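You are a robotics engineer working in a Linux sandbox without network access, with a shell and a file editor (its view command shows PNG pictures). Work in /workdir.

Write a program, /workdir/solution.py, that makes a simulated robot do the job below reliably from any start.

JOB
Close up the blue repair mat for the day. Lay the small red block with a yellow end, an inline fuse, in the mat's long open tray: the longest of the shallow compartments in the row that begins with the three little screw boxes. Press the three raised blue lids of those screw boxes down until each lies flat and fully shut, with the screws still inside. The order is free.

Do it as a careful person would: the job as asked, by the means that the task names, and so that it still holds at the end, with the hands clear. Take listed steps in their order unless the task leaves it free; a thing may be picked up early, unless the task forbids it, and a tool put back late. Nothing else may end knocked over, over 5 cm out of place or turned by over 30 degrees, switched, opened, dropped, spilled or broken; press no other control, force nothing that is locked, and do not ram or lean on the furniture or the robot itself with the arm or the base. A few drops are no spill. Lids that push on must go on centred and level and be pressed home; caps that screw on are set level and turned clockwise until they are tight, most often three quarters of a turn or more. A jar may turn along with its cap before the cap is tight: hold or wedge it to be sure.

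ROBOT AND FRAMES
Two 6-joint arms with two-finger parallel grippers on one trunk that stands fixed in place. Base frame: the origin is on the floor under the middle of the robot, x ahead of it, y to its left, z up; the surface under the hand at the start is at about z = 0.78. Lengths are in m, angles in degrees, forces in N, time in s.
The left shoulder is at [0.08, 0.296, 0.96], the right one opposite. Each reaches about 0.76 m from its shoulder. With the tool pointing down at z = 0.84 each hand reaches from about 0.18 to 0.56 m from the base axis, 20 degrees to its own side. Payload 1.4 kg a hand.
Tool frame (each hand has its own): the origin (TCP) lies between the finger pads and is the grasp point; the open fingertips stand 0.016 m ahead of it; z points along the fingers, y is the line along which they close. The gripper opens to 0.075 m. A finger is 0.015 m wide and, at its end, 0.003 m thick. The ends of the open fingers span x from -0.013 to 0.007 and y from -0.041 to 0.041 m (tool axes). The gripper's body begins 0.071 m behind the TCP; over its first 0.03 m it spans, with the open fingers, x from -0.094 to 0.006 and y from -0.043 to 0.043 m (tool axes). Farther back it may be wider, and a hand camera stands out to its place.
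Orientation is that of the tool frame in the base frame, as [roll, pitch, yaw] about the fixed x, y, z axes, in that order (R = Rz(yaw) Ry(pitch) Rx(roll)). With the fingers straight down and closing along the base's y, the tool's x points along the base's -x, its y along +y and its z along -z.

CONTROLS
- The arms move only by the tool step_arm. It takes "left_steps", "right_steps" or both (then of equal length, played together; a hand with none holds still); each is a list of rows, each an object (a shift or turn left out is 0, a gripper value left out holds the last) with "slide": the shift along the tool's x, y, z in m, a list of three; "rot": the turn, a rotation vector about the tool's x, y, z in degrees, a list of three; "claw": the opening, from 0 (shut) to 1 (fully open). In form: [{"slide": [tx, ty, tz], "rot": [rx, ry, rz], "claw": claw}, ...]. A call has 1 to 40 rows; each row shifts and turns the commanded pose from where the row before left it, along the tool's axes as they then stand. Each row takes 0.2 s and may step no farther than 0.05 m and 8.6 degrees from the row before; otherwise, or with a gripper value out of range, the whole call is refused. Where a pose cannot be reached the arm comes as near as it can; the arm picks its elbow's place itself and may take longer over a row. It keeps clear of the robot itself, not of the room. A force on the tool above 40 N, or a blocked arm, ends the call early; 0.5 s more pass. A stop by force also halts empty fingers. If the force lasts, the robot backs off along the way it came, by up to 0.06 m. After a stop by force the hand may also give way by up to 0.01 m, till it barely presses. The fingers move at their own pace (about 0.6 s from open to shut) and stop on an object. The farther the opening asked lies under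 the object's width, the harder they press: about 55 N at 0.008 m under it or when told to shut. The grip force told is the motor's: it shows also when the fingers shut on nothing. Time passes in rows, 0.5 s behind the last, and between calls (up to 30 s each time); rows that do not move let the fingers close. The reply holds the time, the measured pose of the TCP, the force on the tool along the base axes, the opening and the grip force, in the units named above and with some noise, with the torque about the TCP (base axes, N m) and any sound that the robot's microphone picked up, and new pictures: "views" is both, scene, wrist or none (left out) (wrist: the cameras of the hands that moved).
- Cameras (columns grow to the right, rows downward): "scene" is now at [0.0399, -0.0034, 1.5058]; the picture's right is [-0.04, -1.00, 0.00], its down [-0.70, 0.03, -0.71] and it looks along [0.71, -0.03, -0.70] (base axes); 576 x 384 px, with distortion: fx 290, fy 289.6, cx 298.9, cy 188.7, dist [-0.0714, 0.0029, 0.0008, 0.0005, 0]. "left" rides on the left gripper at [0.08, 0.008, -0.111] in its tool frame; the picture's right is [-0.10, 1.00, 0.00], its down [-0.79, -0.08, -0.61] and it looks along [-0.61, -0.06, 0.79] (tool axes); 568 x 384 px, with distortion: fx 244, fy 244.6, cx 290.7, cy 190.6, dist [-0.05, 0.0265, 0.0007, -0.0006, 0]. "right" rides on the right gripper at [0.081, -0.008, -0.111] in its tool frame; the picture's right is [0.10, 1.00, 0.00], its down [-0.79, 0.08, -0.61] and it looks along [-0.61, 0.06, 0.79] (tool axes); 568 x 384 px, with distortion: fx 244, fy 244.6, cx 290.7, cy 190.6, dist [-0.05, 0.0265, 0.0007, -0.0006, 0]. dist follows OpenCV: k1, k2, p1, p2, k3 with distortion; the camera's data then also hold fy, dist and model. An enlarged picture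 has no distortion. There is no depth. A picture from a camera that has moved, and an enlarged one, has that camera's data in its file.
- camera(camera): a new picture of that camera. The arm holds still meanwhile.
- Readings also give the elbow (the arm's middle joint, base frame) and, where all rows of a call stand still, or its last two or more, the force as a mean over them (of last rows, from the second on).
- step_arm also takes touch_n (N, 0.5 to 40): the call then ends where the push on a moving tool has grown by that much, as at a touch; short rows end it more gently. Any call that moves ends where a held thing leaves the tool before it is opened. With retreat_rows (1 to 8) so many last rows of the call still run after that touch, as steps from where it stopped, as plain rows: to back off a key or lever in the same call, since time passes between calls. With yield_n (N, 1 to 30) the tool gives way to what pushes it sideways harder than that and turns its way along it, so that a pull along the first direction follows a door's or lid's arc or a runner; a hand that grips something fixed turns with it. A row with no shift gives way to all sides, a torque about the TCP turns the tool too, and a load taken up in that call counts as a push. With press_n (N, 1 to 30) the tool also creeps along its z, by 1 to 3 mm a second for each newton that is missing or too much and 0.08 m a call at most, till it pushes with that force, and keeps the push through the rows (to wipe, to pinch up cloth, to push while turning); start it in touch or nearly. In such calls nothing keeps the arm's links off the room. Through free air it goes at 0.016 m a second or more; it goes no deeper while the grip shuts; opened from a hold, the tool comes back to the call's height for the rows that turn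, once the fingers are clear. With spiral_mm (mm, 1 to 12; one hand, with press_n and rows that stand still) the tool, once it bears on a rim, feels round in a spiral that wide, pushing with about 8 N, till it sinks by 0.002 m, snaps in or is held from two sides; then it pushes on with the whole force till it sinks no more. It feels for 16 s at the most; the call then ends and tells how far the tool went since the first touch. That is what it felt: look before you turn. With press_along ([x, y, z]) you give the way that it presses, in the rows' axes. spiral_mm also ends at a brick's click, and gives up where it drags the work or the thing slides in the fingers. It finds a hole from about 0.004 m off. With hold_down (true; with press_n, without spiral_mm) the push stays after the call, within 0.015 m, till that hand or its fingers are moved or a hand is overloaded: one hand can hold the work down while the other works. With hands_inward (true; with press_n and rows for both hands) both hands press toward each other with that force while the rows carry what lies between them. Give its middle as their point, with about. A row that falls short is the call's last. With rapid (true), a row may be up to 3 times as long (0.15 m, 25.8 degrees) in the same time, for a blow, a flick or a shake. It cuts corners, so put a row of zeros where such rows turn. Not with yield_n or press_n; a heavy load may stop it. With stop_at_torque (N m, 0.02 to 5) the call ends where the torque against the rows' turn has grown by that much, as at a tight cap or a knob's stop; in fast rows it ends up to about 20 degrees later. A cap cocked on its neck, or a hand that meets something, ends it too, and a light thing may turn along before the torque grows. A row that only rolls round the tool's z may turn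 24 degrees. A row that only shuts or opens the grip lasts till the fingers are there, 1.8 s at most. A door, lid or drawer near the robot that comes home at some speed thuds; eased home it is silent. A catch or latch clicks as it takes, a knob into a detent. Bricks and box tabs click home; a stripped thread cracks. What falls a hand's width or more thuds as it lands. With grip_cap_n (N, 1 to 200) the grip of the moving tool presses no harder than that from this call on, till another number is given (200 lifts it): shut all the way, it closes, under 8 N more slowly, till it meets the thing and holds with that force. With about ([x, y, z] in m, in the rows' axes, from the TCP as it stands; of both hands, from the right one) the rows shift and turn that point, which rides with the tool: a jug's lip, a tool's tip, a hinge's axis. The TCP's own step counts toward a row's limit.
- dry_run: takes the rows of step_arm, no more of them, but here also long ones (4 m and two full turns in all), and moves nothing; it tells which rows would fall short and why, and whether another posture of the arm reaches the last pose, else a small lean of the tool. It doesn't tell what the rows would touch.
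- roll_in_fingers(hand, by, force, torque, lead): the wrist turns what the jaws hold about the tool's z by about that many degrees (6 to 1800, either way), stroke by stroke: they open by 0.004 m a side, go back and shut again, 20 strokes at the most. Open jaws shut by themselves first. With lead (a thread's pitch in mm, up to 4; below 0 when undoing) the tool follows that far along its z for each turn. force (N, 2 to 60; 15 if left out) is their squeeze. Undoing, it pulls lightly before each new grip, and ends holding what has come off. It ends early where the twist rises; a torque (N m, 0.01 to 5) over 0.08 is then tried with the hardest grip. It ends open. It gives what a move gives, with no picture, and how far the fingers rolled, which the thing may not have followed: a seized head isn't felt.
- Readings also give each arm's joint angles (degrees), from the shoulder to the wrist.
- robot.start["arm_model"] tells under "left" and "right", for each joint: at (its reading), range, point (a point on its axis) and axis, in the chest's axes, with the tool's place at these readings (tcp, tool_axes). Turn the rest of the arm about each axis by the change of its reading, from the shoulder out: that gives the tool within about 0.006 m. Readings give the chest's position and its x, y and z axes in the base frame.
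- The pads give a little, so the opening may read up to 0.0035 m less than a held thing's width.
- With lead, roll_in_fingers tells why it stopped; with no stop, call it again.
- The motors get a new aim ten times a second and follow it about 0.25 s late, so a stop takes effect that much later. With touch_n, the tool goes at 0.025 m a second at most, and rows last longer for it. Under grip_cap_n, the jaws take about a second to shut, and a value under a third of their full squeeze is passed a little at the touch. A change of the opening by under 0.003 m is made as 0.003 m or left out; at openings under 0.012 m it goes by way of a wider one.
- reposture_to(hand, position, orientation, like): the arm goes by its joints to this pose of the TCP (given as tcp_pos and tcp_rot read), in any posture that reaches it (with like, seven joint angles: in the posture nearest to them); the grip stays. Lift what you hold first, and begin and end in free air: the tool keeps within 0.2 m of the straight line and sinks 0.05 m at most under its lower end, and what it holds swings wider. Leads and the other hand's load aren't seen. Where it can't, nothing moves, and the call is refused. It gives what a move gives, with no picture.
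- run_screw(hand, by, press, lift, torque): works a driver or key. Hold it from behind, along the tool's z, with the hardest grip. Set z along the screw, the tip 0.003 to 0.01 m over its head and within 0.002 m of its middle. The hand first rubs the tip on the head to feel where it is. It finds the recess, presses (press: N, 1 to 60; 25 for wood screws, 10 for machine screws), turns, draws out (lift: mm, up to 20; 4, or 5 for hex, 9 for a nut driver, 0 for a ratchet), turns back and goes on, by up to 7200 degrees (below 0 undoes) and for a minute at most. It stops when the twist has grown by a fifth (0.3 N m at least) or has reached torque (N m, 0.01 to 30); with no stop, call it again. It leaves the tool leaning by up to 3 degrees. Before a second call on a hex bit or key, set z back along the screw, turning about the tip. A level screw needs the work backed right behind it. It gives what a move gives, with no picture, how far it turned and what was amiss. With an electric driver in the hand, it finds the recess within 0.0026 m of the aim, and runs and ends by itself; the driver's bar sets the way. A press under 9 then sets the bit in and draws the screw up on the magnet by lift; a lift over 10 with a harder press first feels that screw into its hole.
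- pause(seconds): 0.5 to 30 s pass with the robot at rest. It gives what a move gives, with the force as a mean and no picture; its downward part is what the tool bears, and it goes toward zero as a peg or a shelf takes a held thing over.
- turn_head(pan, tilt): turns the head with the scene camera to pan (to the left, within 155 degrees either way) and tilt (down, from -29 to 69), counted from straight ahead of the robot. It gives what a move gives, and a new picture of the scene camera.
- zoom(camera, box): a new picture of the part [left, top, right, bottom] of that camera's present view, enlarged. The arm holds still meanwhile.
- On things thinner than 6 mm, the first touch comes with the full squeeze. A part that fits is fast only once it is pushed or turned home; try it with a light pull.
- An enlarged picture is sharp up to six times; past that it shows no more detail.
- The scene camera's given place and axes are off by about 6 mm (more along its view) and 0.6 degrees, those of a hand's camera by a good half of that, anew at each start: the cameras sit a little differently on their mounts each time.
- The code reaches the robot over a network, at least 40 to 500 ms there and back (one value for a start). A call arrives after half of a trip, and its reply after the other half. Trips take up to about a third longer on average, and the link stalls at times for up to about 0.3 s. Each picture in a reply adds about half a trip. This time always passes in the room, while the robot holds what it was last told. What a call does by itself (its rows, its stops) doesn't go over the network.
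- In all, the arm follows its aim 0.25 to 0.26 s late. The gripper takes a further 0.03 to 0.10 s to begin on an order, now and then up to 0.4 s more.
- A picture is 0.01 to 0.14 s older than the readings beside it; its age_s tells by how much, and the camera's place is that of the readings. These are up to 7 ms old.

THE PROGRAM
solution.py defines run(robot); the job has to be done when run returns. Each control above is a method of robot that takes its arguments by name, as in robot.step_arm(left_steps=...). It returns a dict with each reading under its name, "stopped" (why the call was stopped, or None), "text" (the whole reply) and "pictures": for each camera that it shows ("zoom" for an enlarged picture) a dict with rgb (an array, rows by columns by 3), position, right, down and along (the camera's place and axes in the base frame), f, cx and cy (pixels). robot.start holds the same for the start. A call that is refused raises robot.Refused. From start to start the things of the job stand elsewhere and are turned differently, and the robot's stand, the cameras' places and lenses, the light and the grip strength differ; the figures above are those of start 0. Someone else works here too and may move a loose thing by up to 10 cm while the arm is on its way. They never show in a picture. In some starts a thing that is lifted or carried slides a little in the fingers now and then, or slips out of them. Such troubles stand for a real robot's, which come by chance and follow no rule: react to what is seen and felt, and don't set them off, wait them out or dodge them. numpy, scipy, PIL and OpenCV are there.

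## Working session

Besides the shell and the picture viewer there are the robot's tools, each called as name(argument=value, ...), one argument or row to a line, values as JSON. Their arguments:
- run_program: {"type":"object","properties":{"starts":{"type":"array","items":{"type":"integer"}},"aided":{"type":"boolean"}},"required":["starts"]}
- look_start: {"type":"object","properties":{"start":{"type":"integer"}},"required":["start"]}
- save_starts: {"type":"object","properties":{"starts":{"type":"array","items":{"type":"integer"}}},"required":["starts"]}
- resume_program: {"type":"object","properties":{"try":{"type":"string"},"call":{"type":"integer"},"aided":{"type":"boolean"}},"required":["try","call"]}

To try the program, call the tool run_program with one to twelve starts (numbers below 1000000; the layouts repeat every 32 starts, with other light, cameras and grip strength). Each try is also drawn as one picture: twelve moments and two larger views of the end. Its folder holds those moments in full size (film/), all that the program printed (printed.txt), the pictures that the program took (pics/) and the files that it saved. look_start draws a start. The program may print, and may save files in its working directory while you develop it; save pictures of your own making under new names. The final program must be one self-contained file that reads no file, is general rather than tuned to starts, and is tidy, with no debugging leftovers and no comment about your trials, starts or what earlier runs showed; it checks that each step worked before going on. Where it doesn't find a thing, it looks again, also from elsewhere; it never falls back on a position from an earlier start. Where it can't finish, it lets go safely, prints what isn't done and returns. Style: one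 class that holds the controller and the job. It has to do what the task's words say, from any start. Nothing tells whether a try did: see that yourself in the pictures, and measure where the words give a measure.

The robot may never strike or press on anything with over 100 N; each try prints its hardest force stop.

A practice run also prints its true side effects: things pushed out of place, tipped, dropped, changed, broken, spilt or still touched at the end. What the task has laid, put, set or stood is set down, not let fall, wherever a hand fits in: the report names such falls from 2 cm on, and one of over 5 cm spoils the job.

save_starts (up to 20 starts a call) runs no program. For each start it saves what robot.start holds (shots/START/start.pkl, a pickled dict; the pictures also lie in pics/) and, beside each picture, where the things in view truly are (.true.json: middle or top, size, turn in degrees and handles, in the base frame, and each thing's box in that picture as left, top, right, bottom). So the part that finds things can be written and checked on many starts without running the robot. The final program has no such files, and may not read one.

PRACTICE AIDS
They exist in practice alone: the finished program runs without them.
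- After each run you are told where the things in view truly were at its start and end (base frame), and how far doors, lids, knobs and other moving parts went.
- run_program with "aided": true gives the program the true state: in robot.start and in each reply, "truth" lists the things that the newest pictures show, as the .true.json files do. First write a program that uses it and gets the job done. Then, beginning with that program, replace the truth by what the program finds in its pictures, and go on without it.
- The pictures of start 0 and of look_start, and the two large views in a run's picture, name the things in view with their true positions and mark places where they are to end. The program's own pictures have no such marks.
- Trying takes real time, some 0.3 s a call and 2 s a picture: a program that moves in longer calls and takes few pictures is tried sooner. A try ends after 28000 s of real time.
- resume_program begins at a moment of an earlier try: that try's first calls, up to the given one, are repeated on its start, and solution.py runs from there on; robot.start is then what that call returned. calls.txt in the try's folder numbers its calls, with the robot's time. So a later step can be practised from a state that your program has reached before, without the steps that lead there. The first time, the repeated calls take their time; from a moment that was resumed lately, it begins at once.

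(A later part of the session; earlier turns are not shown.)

```bash
cd /workdir && cat main.py
```

```text
"""Shuts the repair mat's three screw boxes and lays the inline fuse in its long tray.

The head camera finds the mat and the fuse. Each hand then corrects its own pose by fitting the
mat's rims in its camera, and finds heights by touch.

A "pose" is [x, y, z, yaw, pitch, roll] of the fingertips in the base frame (m, degrees); at zero
angles the fingers point down, and a positive pitch points them ahead. A "frame" is a 4 x 4 matrix.
"""
import itertools

import cv2
import numpy as np
from scipy.optimize import least_squares
from scipy.spatial import cKDTree
from scipy.spatial.transform import Rotation

HANDS = ("left", "right")
BENCH_Z = 0.78
PARK = {"left": [0.30, 0.38, 0.97, 0, 0, 0], "right": [0.28, -0.46, 0.97, 0, 0, 0]}
HEAD_VIEWS = ((-6, 56), (-28, 52), (18, 52), (-6, 42), (-6, 68))

# The gripper, in its tool frame.
FINGERS_DOWN = np.diag([-1.0, 1.0, -1.0])
TIP = np.array([0.0, 0.0, 0.016])
TIP_CORNER = np.array([0.003, 0.0015, 0.016])   # as the hand camera sees it; y is added to half the gap
FULL_GAP = 0.075
FINGER_HULL = np.array([[0.006, 0.003, 0.016], [-0.008, 0.003, 0.016], [0.006, 0.007, -0.004],
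                        [-0.020, 0.007, -0.004], [0.006, 0.018, -0.029], [-0.045, 0.018, -0.029]])
BODY_HULL = np.array([[-0.094, 0.043, -0.071], [-0.094, -0.043, -0.071], [0.092, 0.0, -0.102]])

# The mat, in its own frame: origin over its middle at the height of the rims, x toward the boxes.
MAT_HALF = np.array([0.150, 0.225])
MAT_HEIGHT = 0.009
FLOOR_DEPTH = 0.006
POCKETS = ((0.1012, 0.1408, 0.1976, 0.2199), (0.1012, 0.1408, 0.1605, 0.1949),
           (0.1012, 0.1408, 0.1205, 0.1559), (0.1012, 0.1408, 0.0785, 0.1159),
           (0.0960, 0.1393, -0.0075, 0.0736), (0.0853, 0.1388, -0.1746, -0.0316),
           (0.0619, 0.0924, 0.1555, 0.2198), (0.0619, 0.0924, 0.0486, 0.1516),
           (0.0619, 0.0924, -0.0278, 0.0445))
# Edges as (from, to, height, direction away from the upper side).
OUTLINE = (((0.1495, -0.177), (0.1495, 0.070), 0, (1, 0)), ((0.1495, 0.205), (0.1495, 0.223), 0, (1, 0)),
           ((0.1495, -0.220), (0.1495, -0.183), -0.004, (1, 0)), ((0.060, 0.2245), (0.148, 0.2245), -0.001, (0, 1)),
           ((-0.145, 0.2245), (0.055, 0.2245), -0.004, (0, 1)), ((-0.145, -0.2245), (0.145, -0.2245), -0.004, (0, -1)),
           ((-0.15, -0.22), (-0.15, 0.22), -0.006, (-1, 0)))
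LEDGES = (((0.058, -0.030), (0.058, 0.222), 0, (-1, 0)), ((0.080, -0.177), (0.080, -0.035), 0, (-1, 0)),
          ((0.082, -0.179), (0.146, -0.179), 0, (0, -1)), ((0.060, -0.0324), (0.078, -0.0324), 0, (0, -1)),
          ((0.089, -0.157), (0.134, -0.157), 0, (0, 1)), ((0.089, -0.1635), (0.134, -0.1635), 0, (0, -1)))
TRAY_MIDDLE = np.array([0.112, -0.091, -FLOOR_DEPTH])
TRAY_HALF = np.array([0.026, 0.058])
HINGE_X = 0.149
LID_Y = (0.178, 0.138, 0.097)
LID_LENGTH = 0.049
PRESS_FORCES = (16, 23, 30, 36)

# The fuse, in its own frame (x toward the yellow end): rounded boxes as (middle, half size, radius).
FUSE_SIZE = np.array([0.053, 0.020, 0.013])
FUSE_PARTS = (((-0.0066, 0, 0), (0.0199, 0.0099, 0.0068), 0.003), ((0.0199, 0, 0), (0.0066, 0.0082, 0.0054), 0.002))
CORNERS = np.array(list(itertools.product((-1, 1), repeat=3)))
BEARINGS = np.array([[np.cos(a), np.sin(a)] for a in np.radians(np.arange(0, 360, 7.5))])
HOVER = 0.06
CARRY = 0.032


def frame(rotation, position):
    result = np.eye(4)
    result[:3, :3], result[:3, 3] = rotation, position
    return result


def inverse(t):
    return frame(t[:3, :3].T, -t[:3, :3].T @ t[:3, 3])


def apply(t, points):
    return np.asarray(points) @ t[:3, :3].T + t[:3, 3]


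def nudge(change, about):
    """The motion that turns by the rotation vector change[3:] about a point and shifts by change[:3]."""
    turn = Rotation.from_rotvec(change[3:]).as_matrix()
    return frame(turn, change[:3] + about - turn @ about)


def difference(new, old, point):
    """The change, as nudge takes it, that brings a point of the frame old to its place in new."""
    return np.r_[apply(new, point) - apply(old, point), Rotation.from_matrix(new[:3, :3] @ old[:3, :3].T).as_rotvec()]


def level_frame(position, yaw, roll=0):
    return frame(Rotation.from_euler("ZX", [yaw, roll], degrees=True).as_matrix(), position)


def heading(t):
    return np.degrees(np.arctan2(t[1, 0], t[0, 0]))


def wrap(angle):
    return (angle + 180) % 360 - 180


def tool_axes(poses):
    return Rotation.from_euler("ZYX", np.asarray(poses)[..., 3:] * [1, -1, 1], degrees=True).as_matrix() @ FINGERS_DOWN


def tool_frame(pose):
    axes = tool_axes(pose)
    return frame(axes, pose[:3] - axes @ TIP)


def raised(pose, height):
    return np.asarray(pose) + [0, 0, height, 0, 0, 0]


def camera_frame(picture):
    return frame(np.column_stack([picture["right"], picture["down"], picture["along"]]), picture["position"])


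def project(picture, camera, points):
    """Pixels of points; those that the lens can't see land far outside the picture."""
    local = (np.asarray(points) - camera[:3, 3]) @ camera[:3, :3]
    x, y = (np.clip(local[..., i] / np.maximum(local[..., 2], 1e-3), -2, 2) for i in (0, 1))
    k1, k2, p1, p2, _ = picture.get("dist", np.zeros(5))
    r2 = x * x + y * y
    gain = 1 + k1 * r2 + k2 * r2 * r2
    u = x * gain + 2 * p1 * x * y + p2 * (r2 + 2 * x * x)
    v = y * gain + p1 * (r2 + 2 * y * y) + 2 * p2 * x * y
    pixels = np.stack([picture["cx"] + picture["f"] * u, picture["cy"] + picture.get("fy", picture["f"]) * v], -1)
    pixels[(local[..., 2] < 0.02) | (r2 > 3)] = -1000
    return pixels


def on_plane(picture, camera, pixels, height):
    """Where the rays through pixels meet a level plane; NaN for rays that miss it."""
    lens = np.array([[picture["f"], 0, picture["cx"]], [0, picture.get("fy", picture["f"]), picture["cy"]], [0, 0, 1]])
    flat = cv2.undistortPoints(np.asarray(pixels, float).reshape(-1, 1, 2), lens,
                               np.asarray(picture.get("dist", np.zeros(5)), float))[:, 0]
    rays = np.c_[flat, np.ones(len(flat))] @ camera[:3, :3].T
    rays[rays[:, 2] > -0.05] = np.nan
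    return camera[:3, 3] + rays * ((height - camera[2, 3]) / rays[:, 2:])


def sample(layer, pixels):
    pixels = pixels.astype(np.float32)
    return cv2.remap(layer, pixels[..., 0], pixels[..., 1], cv2.INTER_LINEAR, borderValue=(np.nan,) * 4)


def channels(picture):
    return cv2.GaussianBlur(picture["rgb"].astype(np.float32), (0, 0), 0.6).transpose(2, 0, 1)


def mat_layers(picture):
    """For each pixel: how blue it is (0 to 1), and the logarithm of its brightness."""
    r, g, b = channels(picture)
    blue = np.clip((np.minimum(b - r, 1.8 * (g - r)) / (r + g + b + 40) - 0.08) / 0.16, 0, 1)
    return np.dstack([blue, np.log(g + b + 10)])


def fuse_masks(picture):
    """The pixels that are red or yellow, and those of them that are red."""
    r, g, b = channels(picture)
    warm = (r - b) / (r + 25) > np.where(g - b < 0.3 * (r - b), 0.40, 0.52)
    return warm, warm & (g - b < 0.3 * (r - b))


def cleaned(mask, size):
    return cv2.morphologyEx(mask.astype(np.uint8), cv2.MORPH_OPEN, np.ones((size, size), np.uint8))


def edge_strength(upper, lower):
    """How much two samples of mat_layers look like the sides of a rim, and of the mat's outline."""
    rim = np.tanh((upper[..., 1] - lower[..., 1]) / 0.2) * np.minimum(upper[..., 0], lower[..., 0]) ** 2
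    return np.nan_to_num(rim), np.nan_to_num(upper[..., 0] - lower[..., 0])


class RepairMatJob:
    """The controller and the job. A step that fails raises RuntimeError, and the job looks afresh."""

    def __init__(self, robot):
        self.robot = robot
        self.state = robot.start
        self.given_mount = {hand: inverse(self.read_frame(hand)) @ camera_frame(robot.start["pictures"][hand])
                            for hand in HANDS}
        self.mount = {}                                    # hand cameras in the tool frame, once calibrated
        self.error = {hand: np.zeros(6) for hand in HANDS}  # from the read tool frame to the true one
        self.edge_points, self.edge_normals, self.on_outline = self.mat_edges()
        self.scene = self.scene_camera = self.mat = None
        self.latched = set()
        self.holding = None

    # ---------------------------------------------------------------- moving

    def read_frame(self, hand):
        axes = Rotation.from_euler("xyz", self.state[hand + "_tcp_rot"], degrees=True).as_matrix()
        return frame(axes, self.state[hand + "_tcp_pos"])

    def corrected(self, hand, tool, sign=1):
        """The true tool frame for a read one; with sign -1 the other way round."""
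        return nudge(sign * self.error[hand], apply(tool, TIP)) @ tool

    def pose(self, hand):
        tool = self.corrected(hand, self.read_frame(hand))
        angles = Rotation.from_matrix(tool[:3, :3] @ FINGERS_DOWN).as_euler("ZYX", degrees=True)
        return np.r_[apply(tool, TIP), angles * [1, -1, 1]]

    def gap(self, hand):
        return self.state[hand + "_finger_gap"]

    def move(self, hand, *way, gap=None, pace=0.03, touch=None):
        """Goes through poses at pace m a row. With touch (N) it tells whether it met something."""
        rows, start, last = [], self.pose(hand), self.read_frame(hand)
        for goal in np.array(way, float):
            count = int(max(np.linalg.norm(goal[:3] - start[:3]) / pace, np.abs(goal[3:] - start[3:]).sum() / 7)) + 1
            for pose in np.linspace(start, goal, count + 1)[1:]:
                tool = self.corrected(hand, tool_frame(pose), -1)
                step, last = inverse(last) @ tool, tool
                rows.append({"slide": step[:3, 3].tolist(),
                             "rot": Rotation.from_matrix(step[:3, :3]).as_rotvec(degrees=True).tolist()})
            start = goal
        if gap is not None:
            rows[0]["claw"] = min(gap / FULL_GAP, 1.0)
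        options = {"touch_n": touch} if touch else {}
        for first in range(0, len(rows), 40):
            self.state = self.robot.step_arm(**{hand + "_steps": rows[first:first + 40]}, **options)
            stopped = self.state["stopped"]
            if stopped and touch and "as was asked" in stopped:
                return True
            if stopped:
                raise RuntimeError(f"the {hand} hand was {stopped}")
        return False

    def settle(self, hand, goal, tolerance=0.003, **options):
        """Goes to a pose, and makes up for what the soft joints leave undone."""
        for _ in range(3):
            self.move(hand, goal, **options)
            miss = np.linalg.norm(self.pose(hand)[:3] - goal[:3])
            if miss < tolerance:
                return
        if miss > 0.015:
            raise RuntimeError(f"the {hand} hand can't get to {np.round(goal[:3], 3)}")

    def set_gap(self, hand, gap):
        self.state = self.robot.step_arm(**{hand + "_steps": [{"claw": min(gap / FULL_GAP, 1.0)}, {}, {}]})

    def touch_down(self, hand, floor):
        """Lowers the fingertips till they, or what they hold, rest. Tells how far above floor that is."""
        goal = self.pose(hand)
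        goal[2] = floor - 0.014
        for force in (4, 6):
            self.move(hand, goal, pace=0.005, touch=force)
            if self.pose(hand)[2] - floor < 0.005:
                break
        return self.pose(hand)[2] - floor

    def park(self, hand):
        pose = self.pose(hand)
        if np.linalg.norm(pose[:3] - PARK[hand][:3]) < 0.03:
            return
        height = max(BENCH_Z + 0.11 - pose[2], 0)
        clear = self.backed_off(pose[None], height)[0]
        self.move(hand, clear, np.r_[PARK[hand][:2], max(clear[2], BENCH_Z + 0.15), 0, 0, 0], PARK[hand], pace=0.04)

    @staticmethod
    def backed_off(poses, height):
        """Poses lifted by height, and drawn back a little where the fingers lean."""
        fingers = tool_axes(poses)[:, :, 2]
        return poses + height * np.c_[-0.5 * fingers[:, :2], np.ones(len(poses)), np.zeros((len(poses), 3))]

    def reach_margin(self, hand, poses):
        """How far poses lie inside the arm's range, in m; a degree at the wrist counts as 2 mm."""
        model = self.robot.start["arm_model"][hand]
        chest = np.array(self.robot.start["chest position"])
        base, shoulder, _, elbow, wrist, cross, spindle = np.array(model["point"]) + chest
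        spin = np.array(model["axis"][6])
        centre = spindle + spin * ((cross - spindle) @ spin)
        offset = np.array(model["tool_axes"]) @ (centre - chest - model["tcp"])
        upper, fore, link = (np.linalg.norm(v) for v in (elbow - shoulder, wrist - elbow, centre - wrist))
        at = model["at"]
        forearm_bend = at[1] + at[3] - np.degrees(np.arccos((wrist - elbow)[2] / fore))

        axes = tool_axes(poses)
        place = poses[:, :3] - self.error[hand][:3] + axes @ (offset - TIP)
        out = place[:, :2] - base[:2]
        radius = np.linalg.norm(out, axis=1)
        out = out / radius[:, None]
        side = np.c_[-out[:, 1], out[:, 0], np.zeros(len(out))]
        lean = np.arctan2((axes[:, :2, 2] * out).sum(1), axes[:, 2, 2]) % (2 * np.pi)
        ahead = radius - np.linalg.norm((shoulder - base)[:2]) - link * np.sin(lean)
        above = place[:, 2] - shoulder[2] - link * np.cos(lean)
        span = np.hypot(ahead, above)
        inner = np.arccos(np.clip((span ** 2 + fore ** 2 - upper ** 2) / (2 * span * fore), -1, 1))
        wrist_pitch = np.degrees(lean - np.arctan2(ahead, above) - inner) - forearm_bend
        wrist_spin = np.degrees(np.arctan2((axes[:, :, 0] * side).sum(1), (axes[:, :, 1] * side).sum(1)))
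        return np.min([upper + fore - span, 0.002 * (model["range"][4][1] - np.abs(wrist_pitch)),
                       0.002 * (model["range"][6][1] - np.abs(wrist_spin))], axis=0)

    # ---------------------------------------------------------------- pictures

    def enlarge(self, name, picture, pixels, margin):
        """An enlarged picture that holds the given pixels of that camera's plain picture."""
        size = np.array(picture["rgb"].shape[1::-1])
        low, high = pixels.min(0) - margin, pixels.max(0) + margin
        box = size * np.clip(((high - low) / size).max(), 1 / 6, 1)
        corner = np.clip((low + high - box) / 2, 0, size - box)
        return self.robot.zoom(camera=name, box=[int(v) for v in (*corner, *(corner + box))])["pictures"]["zoom"]

    def hand_picture(self, hand):
        return self.robot.camera(camera=hand)["pictures"][hand]

    def read_frame_of(self, hand, picture):
        return camera_frame(picture) @ inverse(self.given_mount[hand])

    def hand_camera(self, hand, picture):
        return self.corrected(hand, self.read_frame_of(hand, picture)) @ self.mount[hand]

    # ---------------------------------------------------------------- the mat

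    @staticmethod
    def mat_edges():
        """Points on the mat's edges, their normals, and which of them lie on its outline."""
        edges = [(*edge, True) for edge in OUTLINE] + [(*edge, False) for edge in LEDGES]
        for x0, x1, y0, y1 in POCKETS:
< truncated lines 323-579 >
...a, place[None]), axis=1)
        patches = [i for i in range(1, count) if stats[i, 4] > 6e-5 * scale ** 2 and distances[i] < 0.04 * scale]
        if not patches:
            return None
        body = labels == max(patches, key=lambda i: stats[i, 4])
        near = cv2.distanceTransform((~body).astype(np.uint8), cv2.DIST_L2, 3)
        _, groups = cv2.connectedComponents(warm)
        whole = np.isin(groups, groups[(near < 0.003 * scale) & (warm > 0)]) & (near < 0.022 * scale)
        seen = np.array([(np.argwhere(mask)[:, ::-1] @ BEARINGS.T).max(0) + 0.4 for mask in (whole, body)])

        best, best_cost = None, np.inf
        for guess in guesses:
            def placed(x, guess=guess):
                return nudge(x[:6] * spread, guess[:3, 3]) @ guess

            def misfit(x):
                offsets = (self.fuse_extents(picture, camera, placed(x)) + x[6] - seen).ravel() / (0.0005 * scale)
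                return np.r_[0.5 * offsets / (1 + offsets ** 2) ** 0.25, x]

            fit = least_squares(misfit, np.zeros(7), max_nfev=40)
            error = np.abs(self.fuse_extents(picture, camera, placed(fit.x)) + fit.x[6] - seen).mean() / scale
            if error < tolerance and fit.cost < best_cost:
                best, best_cost = placed(fit.x), fit.cost
        return best

    def lying_fuse(self, picture, camera, place, spread):
        """Fits a fuse that lies near place, flat or on its edge."""
        floor = self.floor_under(place)
        return self.fit_fuse(picture, camera, [level_frame([*place[:2], floor + height / 2], yaw, roll)
                                               for height, roll in ((FUSE_SIZE[2], 0), (FUSE_SIZE[1], 90))
                                               for yaw in range(0, 360, 60)], spread)

    def find_fuse(self):
        """The fuse's frame by the head camera, and points on the things round it; None if it doesn't show."""
        tray = apply(self.mat, TRAY_MIDDLE)
        for place in sorted(self.red_spots(self.scene, self.scene_camera), key=lambda p: np.linalg.norm(p - tray))[:4]:
            picture = self.scene_close_up(place[None])
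            fuse = self.lying_fuse(picture, self.scene_camera, place, np.array([0.05, 0.05, 0.001, 0.03, 0.03, 2]))
            if fuse is not None:
                return fuse, self.clutter(picture, fuse)
        return None

    def clutter(self, picture, fuse):
        """Where things that stand out from the dark cloth behind the mat may be, at two likely heights."""
        light = cv2.medianBlur(picture["rgb"].max(2), 7)
        other = (mat_layers(picture)[..., 0] < 0.3) & (light > 1.8 * np.median(light) + 10)
        pixels = np.argwhere(cleaned(other, 3))[::5, ::-1]
        if len(pixels) == 0:
            return np.zeros((0, 2))
        points = np.vstack([on_plane(picture, self.scene_camera, pixels, BENCH_Z + height) for height in (0.01, 0.035)])
        keep = np.tile((np.abs(apply(inverse(fuse), points[:len(pixels)])[:, :2]) > FUSE_SIZE[:2] / 2 + 0.008).any(1), 2)
        return points[keep & (apply(inverse(self.mat), points)[:, 0] > MAT_HALF[0]), :2]

    def fuse_close_up(self, hand, picture, place):
        pixels = project(picture, self.hand_camera(hand, picture), place + 0.028 * CORNERS * [1, 1, 0.4])
        return self.enlarge(hand, picture, pixels, 6)

    def fuse_from_hand(self, hand, expected):
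        """The fuse that lies near where it is expected, by the hand's camera; None if it doesn't show."""
        picture = self.hand_picture(hand)
        spots = self.red_spots(picture, self.hand_camera(hand, picture))
        for place in sorted(spots, key=lambda p: np.linalg.norm(p - expected))[:2]:
            close = self.fuse_close_up(hand, picture, place)
            fuse = self.lying_fuse(close, self.hand_camera(hand, close), place,
                                   np.array([0.05, 0.05, 0.003, 0.03, 0.03, 2]))
            if fuse is not None:
                return fuse
        return None

    def fuse_in_hand(self, hand, expected):
        """The held fuse's frame in the tool frame, measured afresh where it shows well enough."""
        picture = self.hand_picture(hand)
        tool = self.corrected(hand, self.read_frame_of(hand, picture))
        close = self.fuse_close_up(hand, picture, apply(tool, expected[:3, 3]))
        fuse = self.fit_fuse(close, self.mount[hand], [expected], np.array([0.008, 0.002, 0.004, 0.08, 0.2, 0.08]), 0.0012)
        return expected if fuse is None else fuse

    def in_tray(self, fuse):
        corners = apply(inverse(self.mat) @ fuse, CORNERS * (FUSE_SIZE / 2 - 0.001))
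        return (np.abs(corners - TRAY_MIDDLE)[:, :2] < TRAY_HALF).all()

    # ---------------------------------------------------------------- moving the fuse

    def crowding(self, poses, gaps, clutter):
        """A cost for gripping poses whose fingers, body or camera come near the mat's edge or other things."""
        fingers = FINGER_HULL + gaps[:, None, None] * [0, 0.5, 0]
        hull = np.concatenate([fingers, fingers * [1, -1, 1], np.broadcast_to(BODY_HULL, (len(poses), 3, 3))], axis=1)
        points = np.einsum("nij,nkj->nki", tool_axes(poses), hull - TIP) + poses[:, None, :3]
        local = apply(inverse(self.mat), points)
        clearance = np.maximum((np.abs(local[..., :2]) - MAT_HALF).max(-1), local[..., 2] + 0.002)
        cost = (np.clip(1 - clearance.min(1) / 0.008, 0, 1.5) ** 2) * 6
        if len(clutter):
            distance = cKDTree(clutter).query(points[..., :2], distance_upper_bound=0.03)[0]
            clearance = np.maximum(distance, points[..., 2] - BENCH_Z - 0.04)
            cost += 10 * np.clip(1 - clearance.min(1) / 0.02, 0, 1) ** 2
        return cost

    def plan_grip(self, fuse, clutter, hands=HANDS, near_yaw=None):
        """The best way to take the fuse and lay it down: across its width, or by its ends.

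        The fingers lean no more than the reach asks for, and keep that lean so that the fuse stays level.
        """
        width = FUSE_SIZE[1] if abs(fuse[2, 2]) > 0.7 else FUSE_SIZE[2]
        pitches = range(-20, 47, 2)
        options = np.array([(*option, width, width + room) for room in (0.026, 0.014) for option in itertools.product(
            (0, 180), (-16, -8, 0, 8, 16), pitches, (-12, -8, -4, 0, 4, 8, 12))]
            + [(turn, 0, pitch, 0, FUSE_SIZE[0], FUSE_SIZE[0] + room) for turn in (90, 270) for pitch in pitches
               for room in (0.022, 0.014)])
        turn, skew, pitch, roll, size, gap = options.T
        by_ends = turn % 180 != 0
        yaw = wrap(heading(fuse) + turn + skew)
        grips = np.c_[np.tile([*fuse[:2, 3], self.floor_under(fuse[:3, 3]) + 0.003], (len(yaw), 1)), yaw, pitch, roll]
        cost = ((pitch / np.where(pitch > 0, 24, 12)) ** 2 + np.clip(pitch - 36, 0, None) / 4 + (roll / 7) ** 2
                + (skew / 11) ** 2 + 2.0 * by_ends + 0.7 * (gap - size < 0.02) + self.crowding(grips, gap, clutter))
        if near_yaw is not None:
            cost += ((yaw - near_yaw) / 60) ** 2
        best, best_cost = None, np.inf
        for hand, side in itertools.product(hands, (90, -90)):
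            lay_yaw = np.where(by_ends, 0, side) + heading(self.mat)
            lays = np.c_[np.tile(apply(self.mat, TRAY_MIDDLE), (len(yaw), 1)), lay_yaw, pitch, 0 * roll]
            margin = np.min([self.reach_margin(hand, poses) for poses in (
                grips, self.backed_off(grips, HOVER), raised((grips + lays) / 2, CARRY), raised(lays, CARRY), lays)], axis=0)
            total = cost + 4 * np.clip(1 - margin / 0.018, 0, None) ** 2 + np.abs(yaw - lay_yaw) / 400
            total[margin < 0.001] = np.inf
            i = total.argmin()
            if total[i] < best_cost:
                best_cost = total[i]
                best = {"hand": hand, "angles": grips[i, 3:], "turn": turn[i] + skew[i], "lay_yaw": lay_yaw[i],
                        "size": size[i], "gap": gap[i]}
        if best is None:
            raise RuntimeError("the fuse is out of reach")
        return best

    def grip_pose(self, fuse, plan):
        """The fingertips on the floor at the fuse, a little toward its red body when they take it across."""
        yaw = plan["angles"][0] + wrap(heading(fuse) + plan["turn"] - plan["angles"][0])
        place = apply(fuse, [0 if plan["size"] == FUSE_SIZE[0] else -0.004, 0, 0])
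        lean = np.sin(np.radians(plan["angles"][1]))
        ahead = 0.005 * lean * np.array([np.cos(np.radians(yaw)), np.sin(np.radians(yaw))])
        return np.r_[place[:2] + ahead, self.floor_under(place) + 0.006 * abs(lean), yaw, plan["angles"][1:]]

    def approach_fuse(self, fuse, clutter, plan):
        """Brings the open fingers just over the fuse, following it by the hand's camera."""
        hand = plan["hand"]
        hover = self.backed_off(self.grip_pose(fuse, plan)[None], HOVER)[0]
        lookout = np.r_[apply(self.mat, [0.11, np.clip(apply(inverse(self.mat), hover[:3])[1], -0.1, 0.1), 0.07]), hover[3:]]
        if self.reach_margin(hand, lookout[None])[0] > 0.005:
            self.move(hand, lookout, gap=plan["gap"])
            self.locate_hand(hand)
        self.move(hand, hover, gap=plan["gap"])
        height = HOVER
        for _ in range(6):
            seen = self.fuse_from_hand(hand, fuse[:3, 3])
            if seen is None:
                raise RuntimeError("the hand's camera doesn't find the fuse")
            moved = np.linalg.norm(seen[:2, 3] - fuse[:2, 3]) > 0.02 or abs(wrap(heading(seen) - heading(fuse))) > 12
            fuse = seen
            if moved:
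                raise RuntimeError("the fuse has moved")
            grip = self.grip_pose(fuse, plan)
            if height < HOVER and np.linalg.norm(self.pose(hand)[:2] - grip[:2]) < 0.003:
                break
            height = 0.028 if height == HOVER else 0.018
            self.move(hand, raised(grip, height), pace=0.012)
        return fuse

    def holds_fuse(self, hand, plan):
        return plan["size"] - 0.008 < self.gap(hand) < plan["size"] + 0.006

    def pick_fuse(self, fuse, plan):
        """Grips and lifts the fuse. Gives its frame in the tool frame."""
        hand = plan["hand"]
        grip = self.grip_pose(fuse, plan)
        self.move(hand, raised(grip, 0.010), pace=0.006)
        if self.touch_down(hand, grip[2]) > 0.008:
            raise RuntimeError("a finger met something beside the fuse")
        self.set_gap(hand, 0)
        self.holding = hand
        if not self.holds_fuse(hand, plan):
            raise RuntimeError("the fingers missed the fuse")
        pose = self.pose(hand)
        pose[3] += wrap(heading(fuse) + 90 * round(plan["turn"] / 90) - pose[3])
        pose[5] = 0
        held = inverse(tool_frame(np.r_[grip[:3], pose[3:]])) @ fuse
        held[1, 3] = 0
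        self.move(hand, self.backed_off(np.r_[self.pose(hand)[:2], grip[2], self.pose(hand)[3:]][None], CARRY)[0], pace=0.01)
        if not self.holds_fuse(hand, plan):
            raise RuntimeError("the fuse slipped out")
        return held

    def lay_pose(self, held, plan):
        """The pose that has the held fuse along the middle of the tray, with the lowest point on its floor."""
        pose = np.r_[0, 0, 0, plan["lay_yaw"], plan["angles"][1], 0]
        pose[3] += (heading(self.mat) - heading(tool_frame(pose) @ held)) % 180 - 90
        fuse = tool_frame(pose) @ held
        lowest = min(apply(fuse, CORNERS * (FUSE_SIZE / 2 - 0.001))[:, 2].min() - 0.001,
                     -0.006 * abs(np.sin(np.radians(pose[4]))))
        pose[:3] = apply(self.mat, TRAY_MIDDLE) - [*fuse[:2, 3], lowest]
        return pose

    def lay_fuse(self, held, plan):
        hand = plan["hand"]
        self.move(hand, raised(self.lay_pose(held, plan), CARRY - 0.003), pace=0.02)
        for height in (0.020, 0.012, 0.012, 0.012):
            if not self.holds_fuse(hand, plan):
                raise RuntimeError("the fuse slipped out")
            if not self.locate_hand(hand):
                raise RuntimeError("the mat isn't where it was")
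            held = self.fuse_in_hand(hand, held)
            goal = self.lay_pose(held, plan)
            if height < 0.02 and np.linalg.norm(self.pose(hand)[:2] - goal[:2]) < 0.003:
                break
            self.move(hand, raised(goal, height), pace=0.008)
        self.touch_down(hand, goal[2])
        self.let_go(hand)

    def let_go(self, hand):
        """Opens the fingers just enough and draws them straight up."""
        self.set_gap(hand, self.gap(hand) + 0.013)
        self.holding = None
        self.move(hand, raised(self.pose(hand), 0.035), pace=0.01)

    def put_fuse_away(self, fuse, clutter):
        hand = self.plan_grip(fuse, clutter)["hand"]
        self.bring_over_mat(hand)
        plan = self.plan_grip(fuse, clutter, [hand])
        fuse = self.approach_fuse(fuse, clutter, plan)
        self.lay_fuse(self.pick_fuse(fuse, plan), plan)
        self.park(hand)

    # ---------------------------------------------------------------- the job

    def survey(self):
        """The lids that are open and the fuse with its surroundings, from the first view that shows all."""
        lids = None
        for pan, tilt in HEAD_VIEWS:
            if self.find_mat(pan, tilt):
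                lids = self.open_lids() if lids is None else lids
                found = self.find_fuse()
                if found:
                    return (lids, *found)
        if lids is None:
            raise RuntimeError("the mat isn't in sight")
        return lids, None, None

    def clear_hands(self):
        """Sets down what is held and parks both hands."""
        hand = self.holding
        if hand:
            if self.gap(hand) > 0.005:
                self.touch_down(hand, self.floor_under(self.pose(hand)[:3]))
            self.let_go(hand)
        for hand in HANDS:
            self.park(hand)

    def run(self):
        undone = ["nothing could be checked"]
        lid_rounds = fuse_rounds = 0
        for _ in range(14):
            try:
                self.clear_hands()
                lids, fuse, clutter = self.survey()
                stowed = fuse is not None and self.in_tray(fuse)
                undone = [f"lid {lid + 1} isn't shut" for lid in lids] + ["the fuse isn't in the tray"] * (not stowed)
                if lids and lid_rounds < 4:
                    lid_rounds += 1
                    self.shut_lids(lids)
                elif not stowed and fuse_rounds < 7:
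                    fuse_rounds += 1
                    if fuse is None:
                        raise RuntimeError("the fuse isn't in sight")
                    self.put_fuse_away(fuse, clutter)
                else:
                    break
            except (RuntimeError, self.robot.Refused) as trouble:
                print("Looking again:", trouble)
        print("Not done: " + "; ".join(undone) if undone else "Done: the lids are shut and the fuse lies in the tray.")


def run(robot):
    RepairMatJob(robot).run()
```

```bash
cd /workdir && cat dev.py mk.sh show.py mont.py && ls runs
```

```text
# ======== development wrapper ========
import pickle, traceback, inspect, time
np.set_printoptions(precision=1, suppress=True, linewidth=220)
LOG=[]; TRUTH={}
class Spy:
    def __init__(s, robot):
        s.r=robot; s.start=robot.start; s.Refused=robot.Refused; s.note(robot.start,'start',{})
    def note(s,x,name,kw):
        fr=[f.function for f in inspect.stack()[2:7]]
        x2=dict(x); x2['call']=name; x2['tag']='/'.join(f for f in fr[::-1] if f not in('run','call','<module>','wrapped')); x2['kw']={k:v for k,v in kw.items() if 'steps' not in k}
        LOG.append(x2); TRUTH.update({t['name']:t for t in x.get('truth',[]) or []})
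    def __getattr__(s,name):
        def call(**kw):
            x=getattr(s.r,name)(**kw); s.note(x,name,kw); return x
        return call
def P(*a): print(f'[{len(LOG)-1}]',*a)
def fz(T): return None if T is None else np.r_[T[:3,3]*1000,Rotation.from_matrix(T[:3,:3]).as_euler('ZYX',degrees=True)]
def pz(p): return np.r_[p[:3]*1000,p[3:]]
def tf():
    t=TRUTH.get('inline fuse'); return t and (t['centre'],t['yaw'],t['tilt'])
def hook(name,after):
    f=getattr(RepairMatJob,name)
    def wrapped(self,*a,**k):
        r=f(self,*a,**k); after(self,r,*a,**k); return r
    setattr(RepairMatJob,name,wrapped)
def a_move(s,r,hand,*way,**k):
    st=s.state; P('   move',hand[0],'t',st['time'],'at',pz(s.pose(hand)),'err',(s.pose(hand)-way[-1])[:3]*1000,'F',st[hand+'_force'],'gap',s.gap(hand),'touch' if r else '',k.get('touch') or '',[l for l in st['text'].split('\n') if 'heard' in l or 'short' in l] or '',[TRUTH.get(n+' screw box lid',{}).get('now') for n in('first','second','third')] if TRUTH and k.get('touch',0)>10 else '')
hook('move',a_move)
hook('locate_hand',lambda s,r,h,**k:P('locate',h,r,np.r_[s.error[h][:3]*1000,np.degrees(s.error[h][3:])]))
hook('calibrate_camera',lambda s,r,h:P('calib',h,(s.mount[h]-s.given_mount[h])[:3,3]*1000))
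hook('find_mat',lambda s,r,*a:P('mat',r,fz(s.mat),TRUTH.get('silicone repair mat',{}).get('centre')))
hook('lid_readings',lambda s,r:P('lids',[(round(a*1000,1),round(float(b),2)) for a,b in r],s.latched))
hook('find_fuse',lambda s,r:P('fuse scene',r and fz(r[0]),r and len(r[1]),'in mat',r and fz(inverse(s.mat)@r[0])[:2],tf()))
hook('fuse_from_hand',lambda s,r,*a:P('fuse hand',fz(r),tf()))
hook('fuse_in_hand',lambda s,r,h,e:P('held',fz(r),'SAME' if r is e else np.r_[difference(r,e,np.zeros(3))[:3]*1000,np.degrees(difference(r,e,np.zeros(3))[3:])],tf()))
hook('plan_grip',lambda s,r,*a,**k:P('plan',{k:(v if isinstance(v,(str,np.ndarray)) else round(float(v),3)) for k,v in r.items()}))
hook('touch_down',lambda s,r,*a:P('touch_down',round(r*1000,1)))
hook('set_gap',lambda s,r,h,g:P('gap',g,s.gap(h),s.state[h+'_finger_force'],tf()))
hook('lid_stance',lambda s,r,*a:P('stance',r))
def run(robot):
    try: RepairMatJob(Spy(robot)).run()
    except Exception: traceback.print_exc(); print(traceback.format_exc())
    pickle.dump(LOG,open('log.pkl','wb')); print('-\n'*800)
cat main.py dev.py > solution.py; python3 -c "import ast;ast.parse(open('solution.py').read())"
import pickle,sys,cv2,numpy as np
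def grid(ims,out,cols=4,scale=0.8):
    ims=[cv2.resize(i,(576,384)) if i.shape[:2]!=(384,576) else i for i in ims]
    while len(ims)%cols: ims.append(ims[0]*0)
    cv2.imwrite(out,cv2.resize(np.vstack([np.hstack(ims[i:i+cols]) for i in range(0,len(ims),cols)]),None,fx=scale,fy=scale,interpolation=cv2.INTER_AREA))
def lab(pic,t):
    im=pic['rgb'][:,:,::-1].copy(); cv2.putText(im,t,(4,16),0,0.6,(0,255,255),1); return im
if __name__=='__main__':
    log=pickle.load(open(f'runs/{sys.argv[1]}/log.pkl','rb')); tags=sys.argv[2].split(',')
    grid([lab(p,f"{i} {r['tag']} {k}") for i,r in enumerate(log) for k,p in r['pictures'].items() if r['tag'] in tags],'v/a.png',4,0.75)
import sys,cv2,numpy as np
def mont(files,out,cols,crop=None,scale=1,label=True):
    ims=[]
    for f in files:
        im=cv2.imread(f)
        if crop: im=im[crop[1]:crop[3],crop[0]:crop[2]]
        im=cv2.resize(im,None,fx=scale,fy=scale,interpolation=cv2.INTER_CUBIC if scale>1 else cv2.INTER_AREA)
        if label: cv2.putText(im,f[-32:],(3,12),0,0.4,(0,255,255),1)
        ims.append(im)
    H=max(i.shape[0] for i in ims);W=max(i.shape[1] for i in ims)
    ims=[cv2.copyMakeBorder(i,0,H-i.shape[0],0,W-i.shape[1],0) for i in ims]
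    while len(ims)%cols: ims.append(np.zeros_like(ims[0]))
    cv2.imwrite(out,np.vstack([np.hstack(ims[i:i+cols]) for i in range(0,len(ims),cols)]))
if __name__=='__main__':
    mont(sys.argv[4:],sys.argv[1],int(sys.argv[2]),scale=float(sys.argv[3]))
003_start4
004_start1
004_start2
004_start6
005_start6
```

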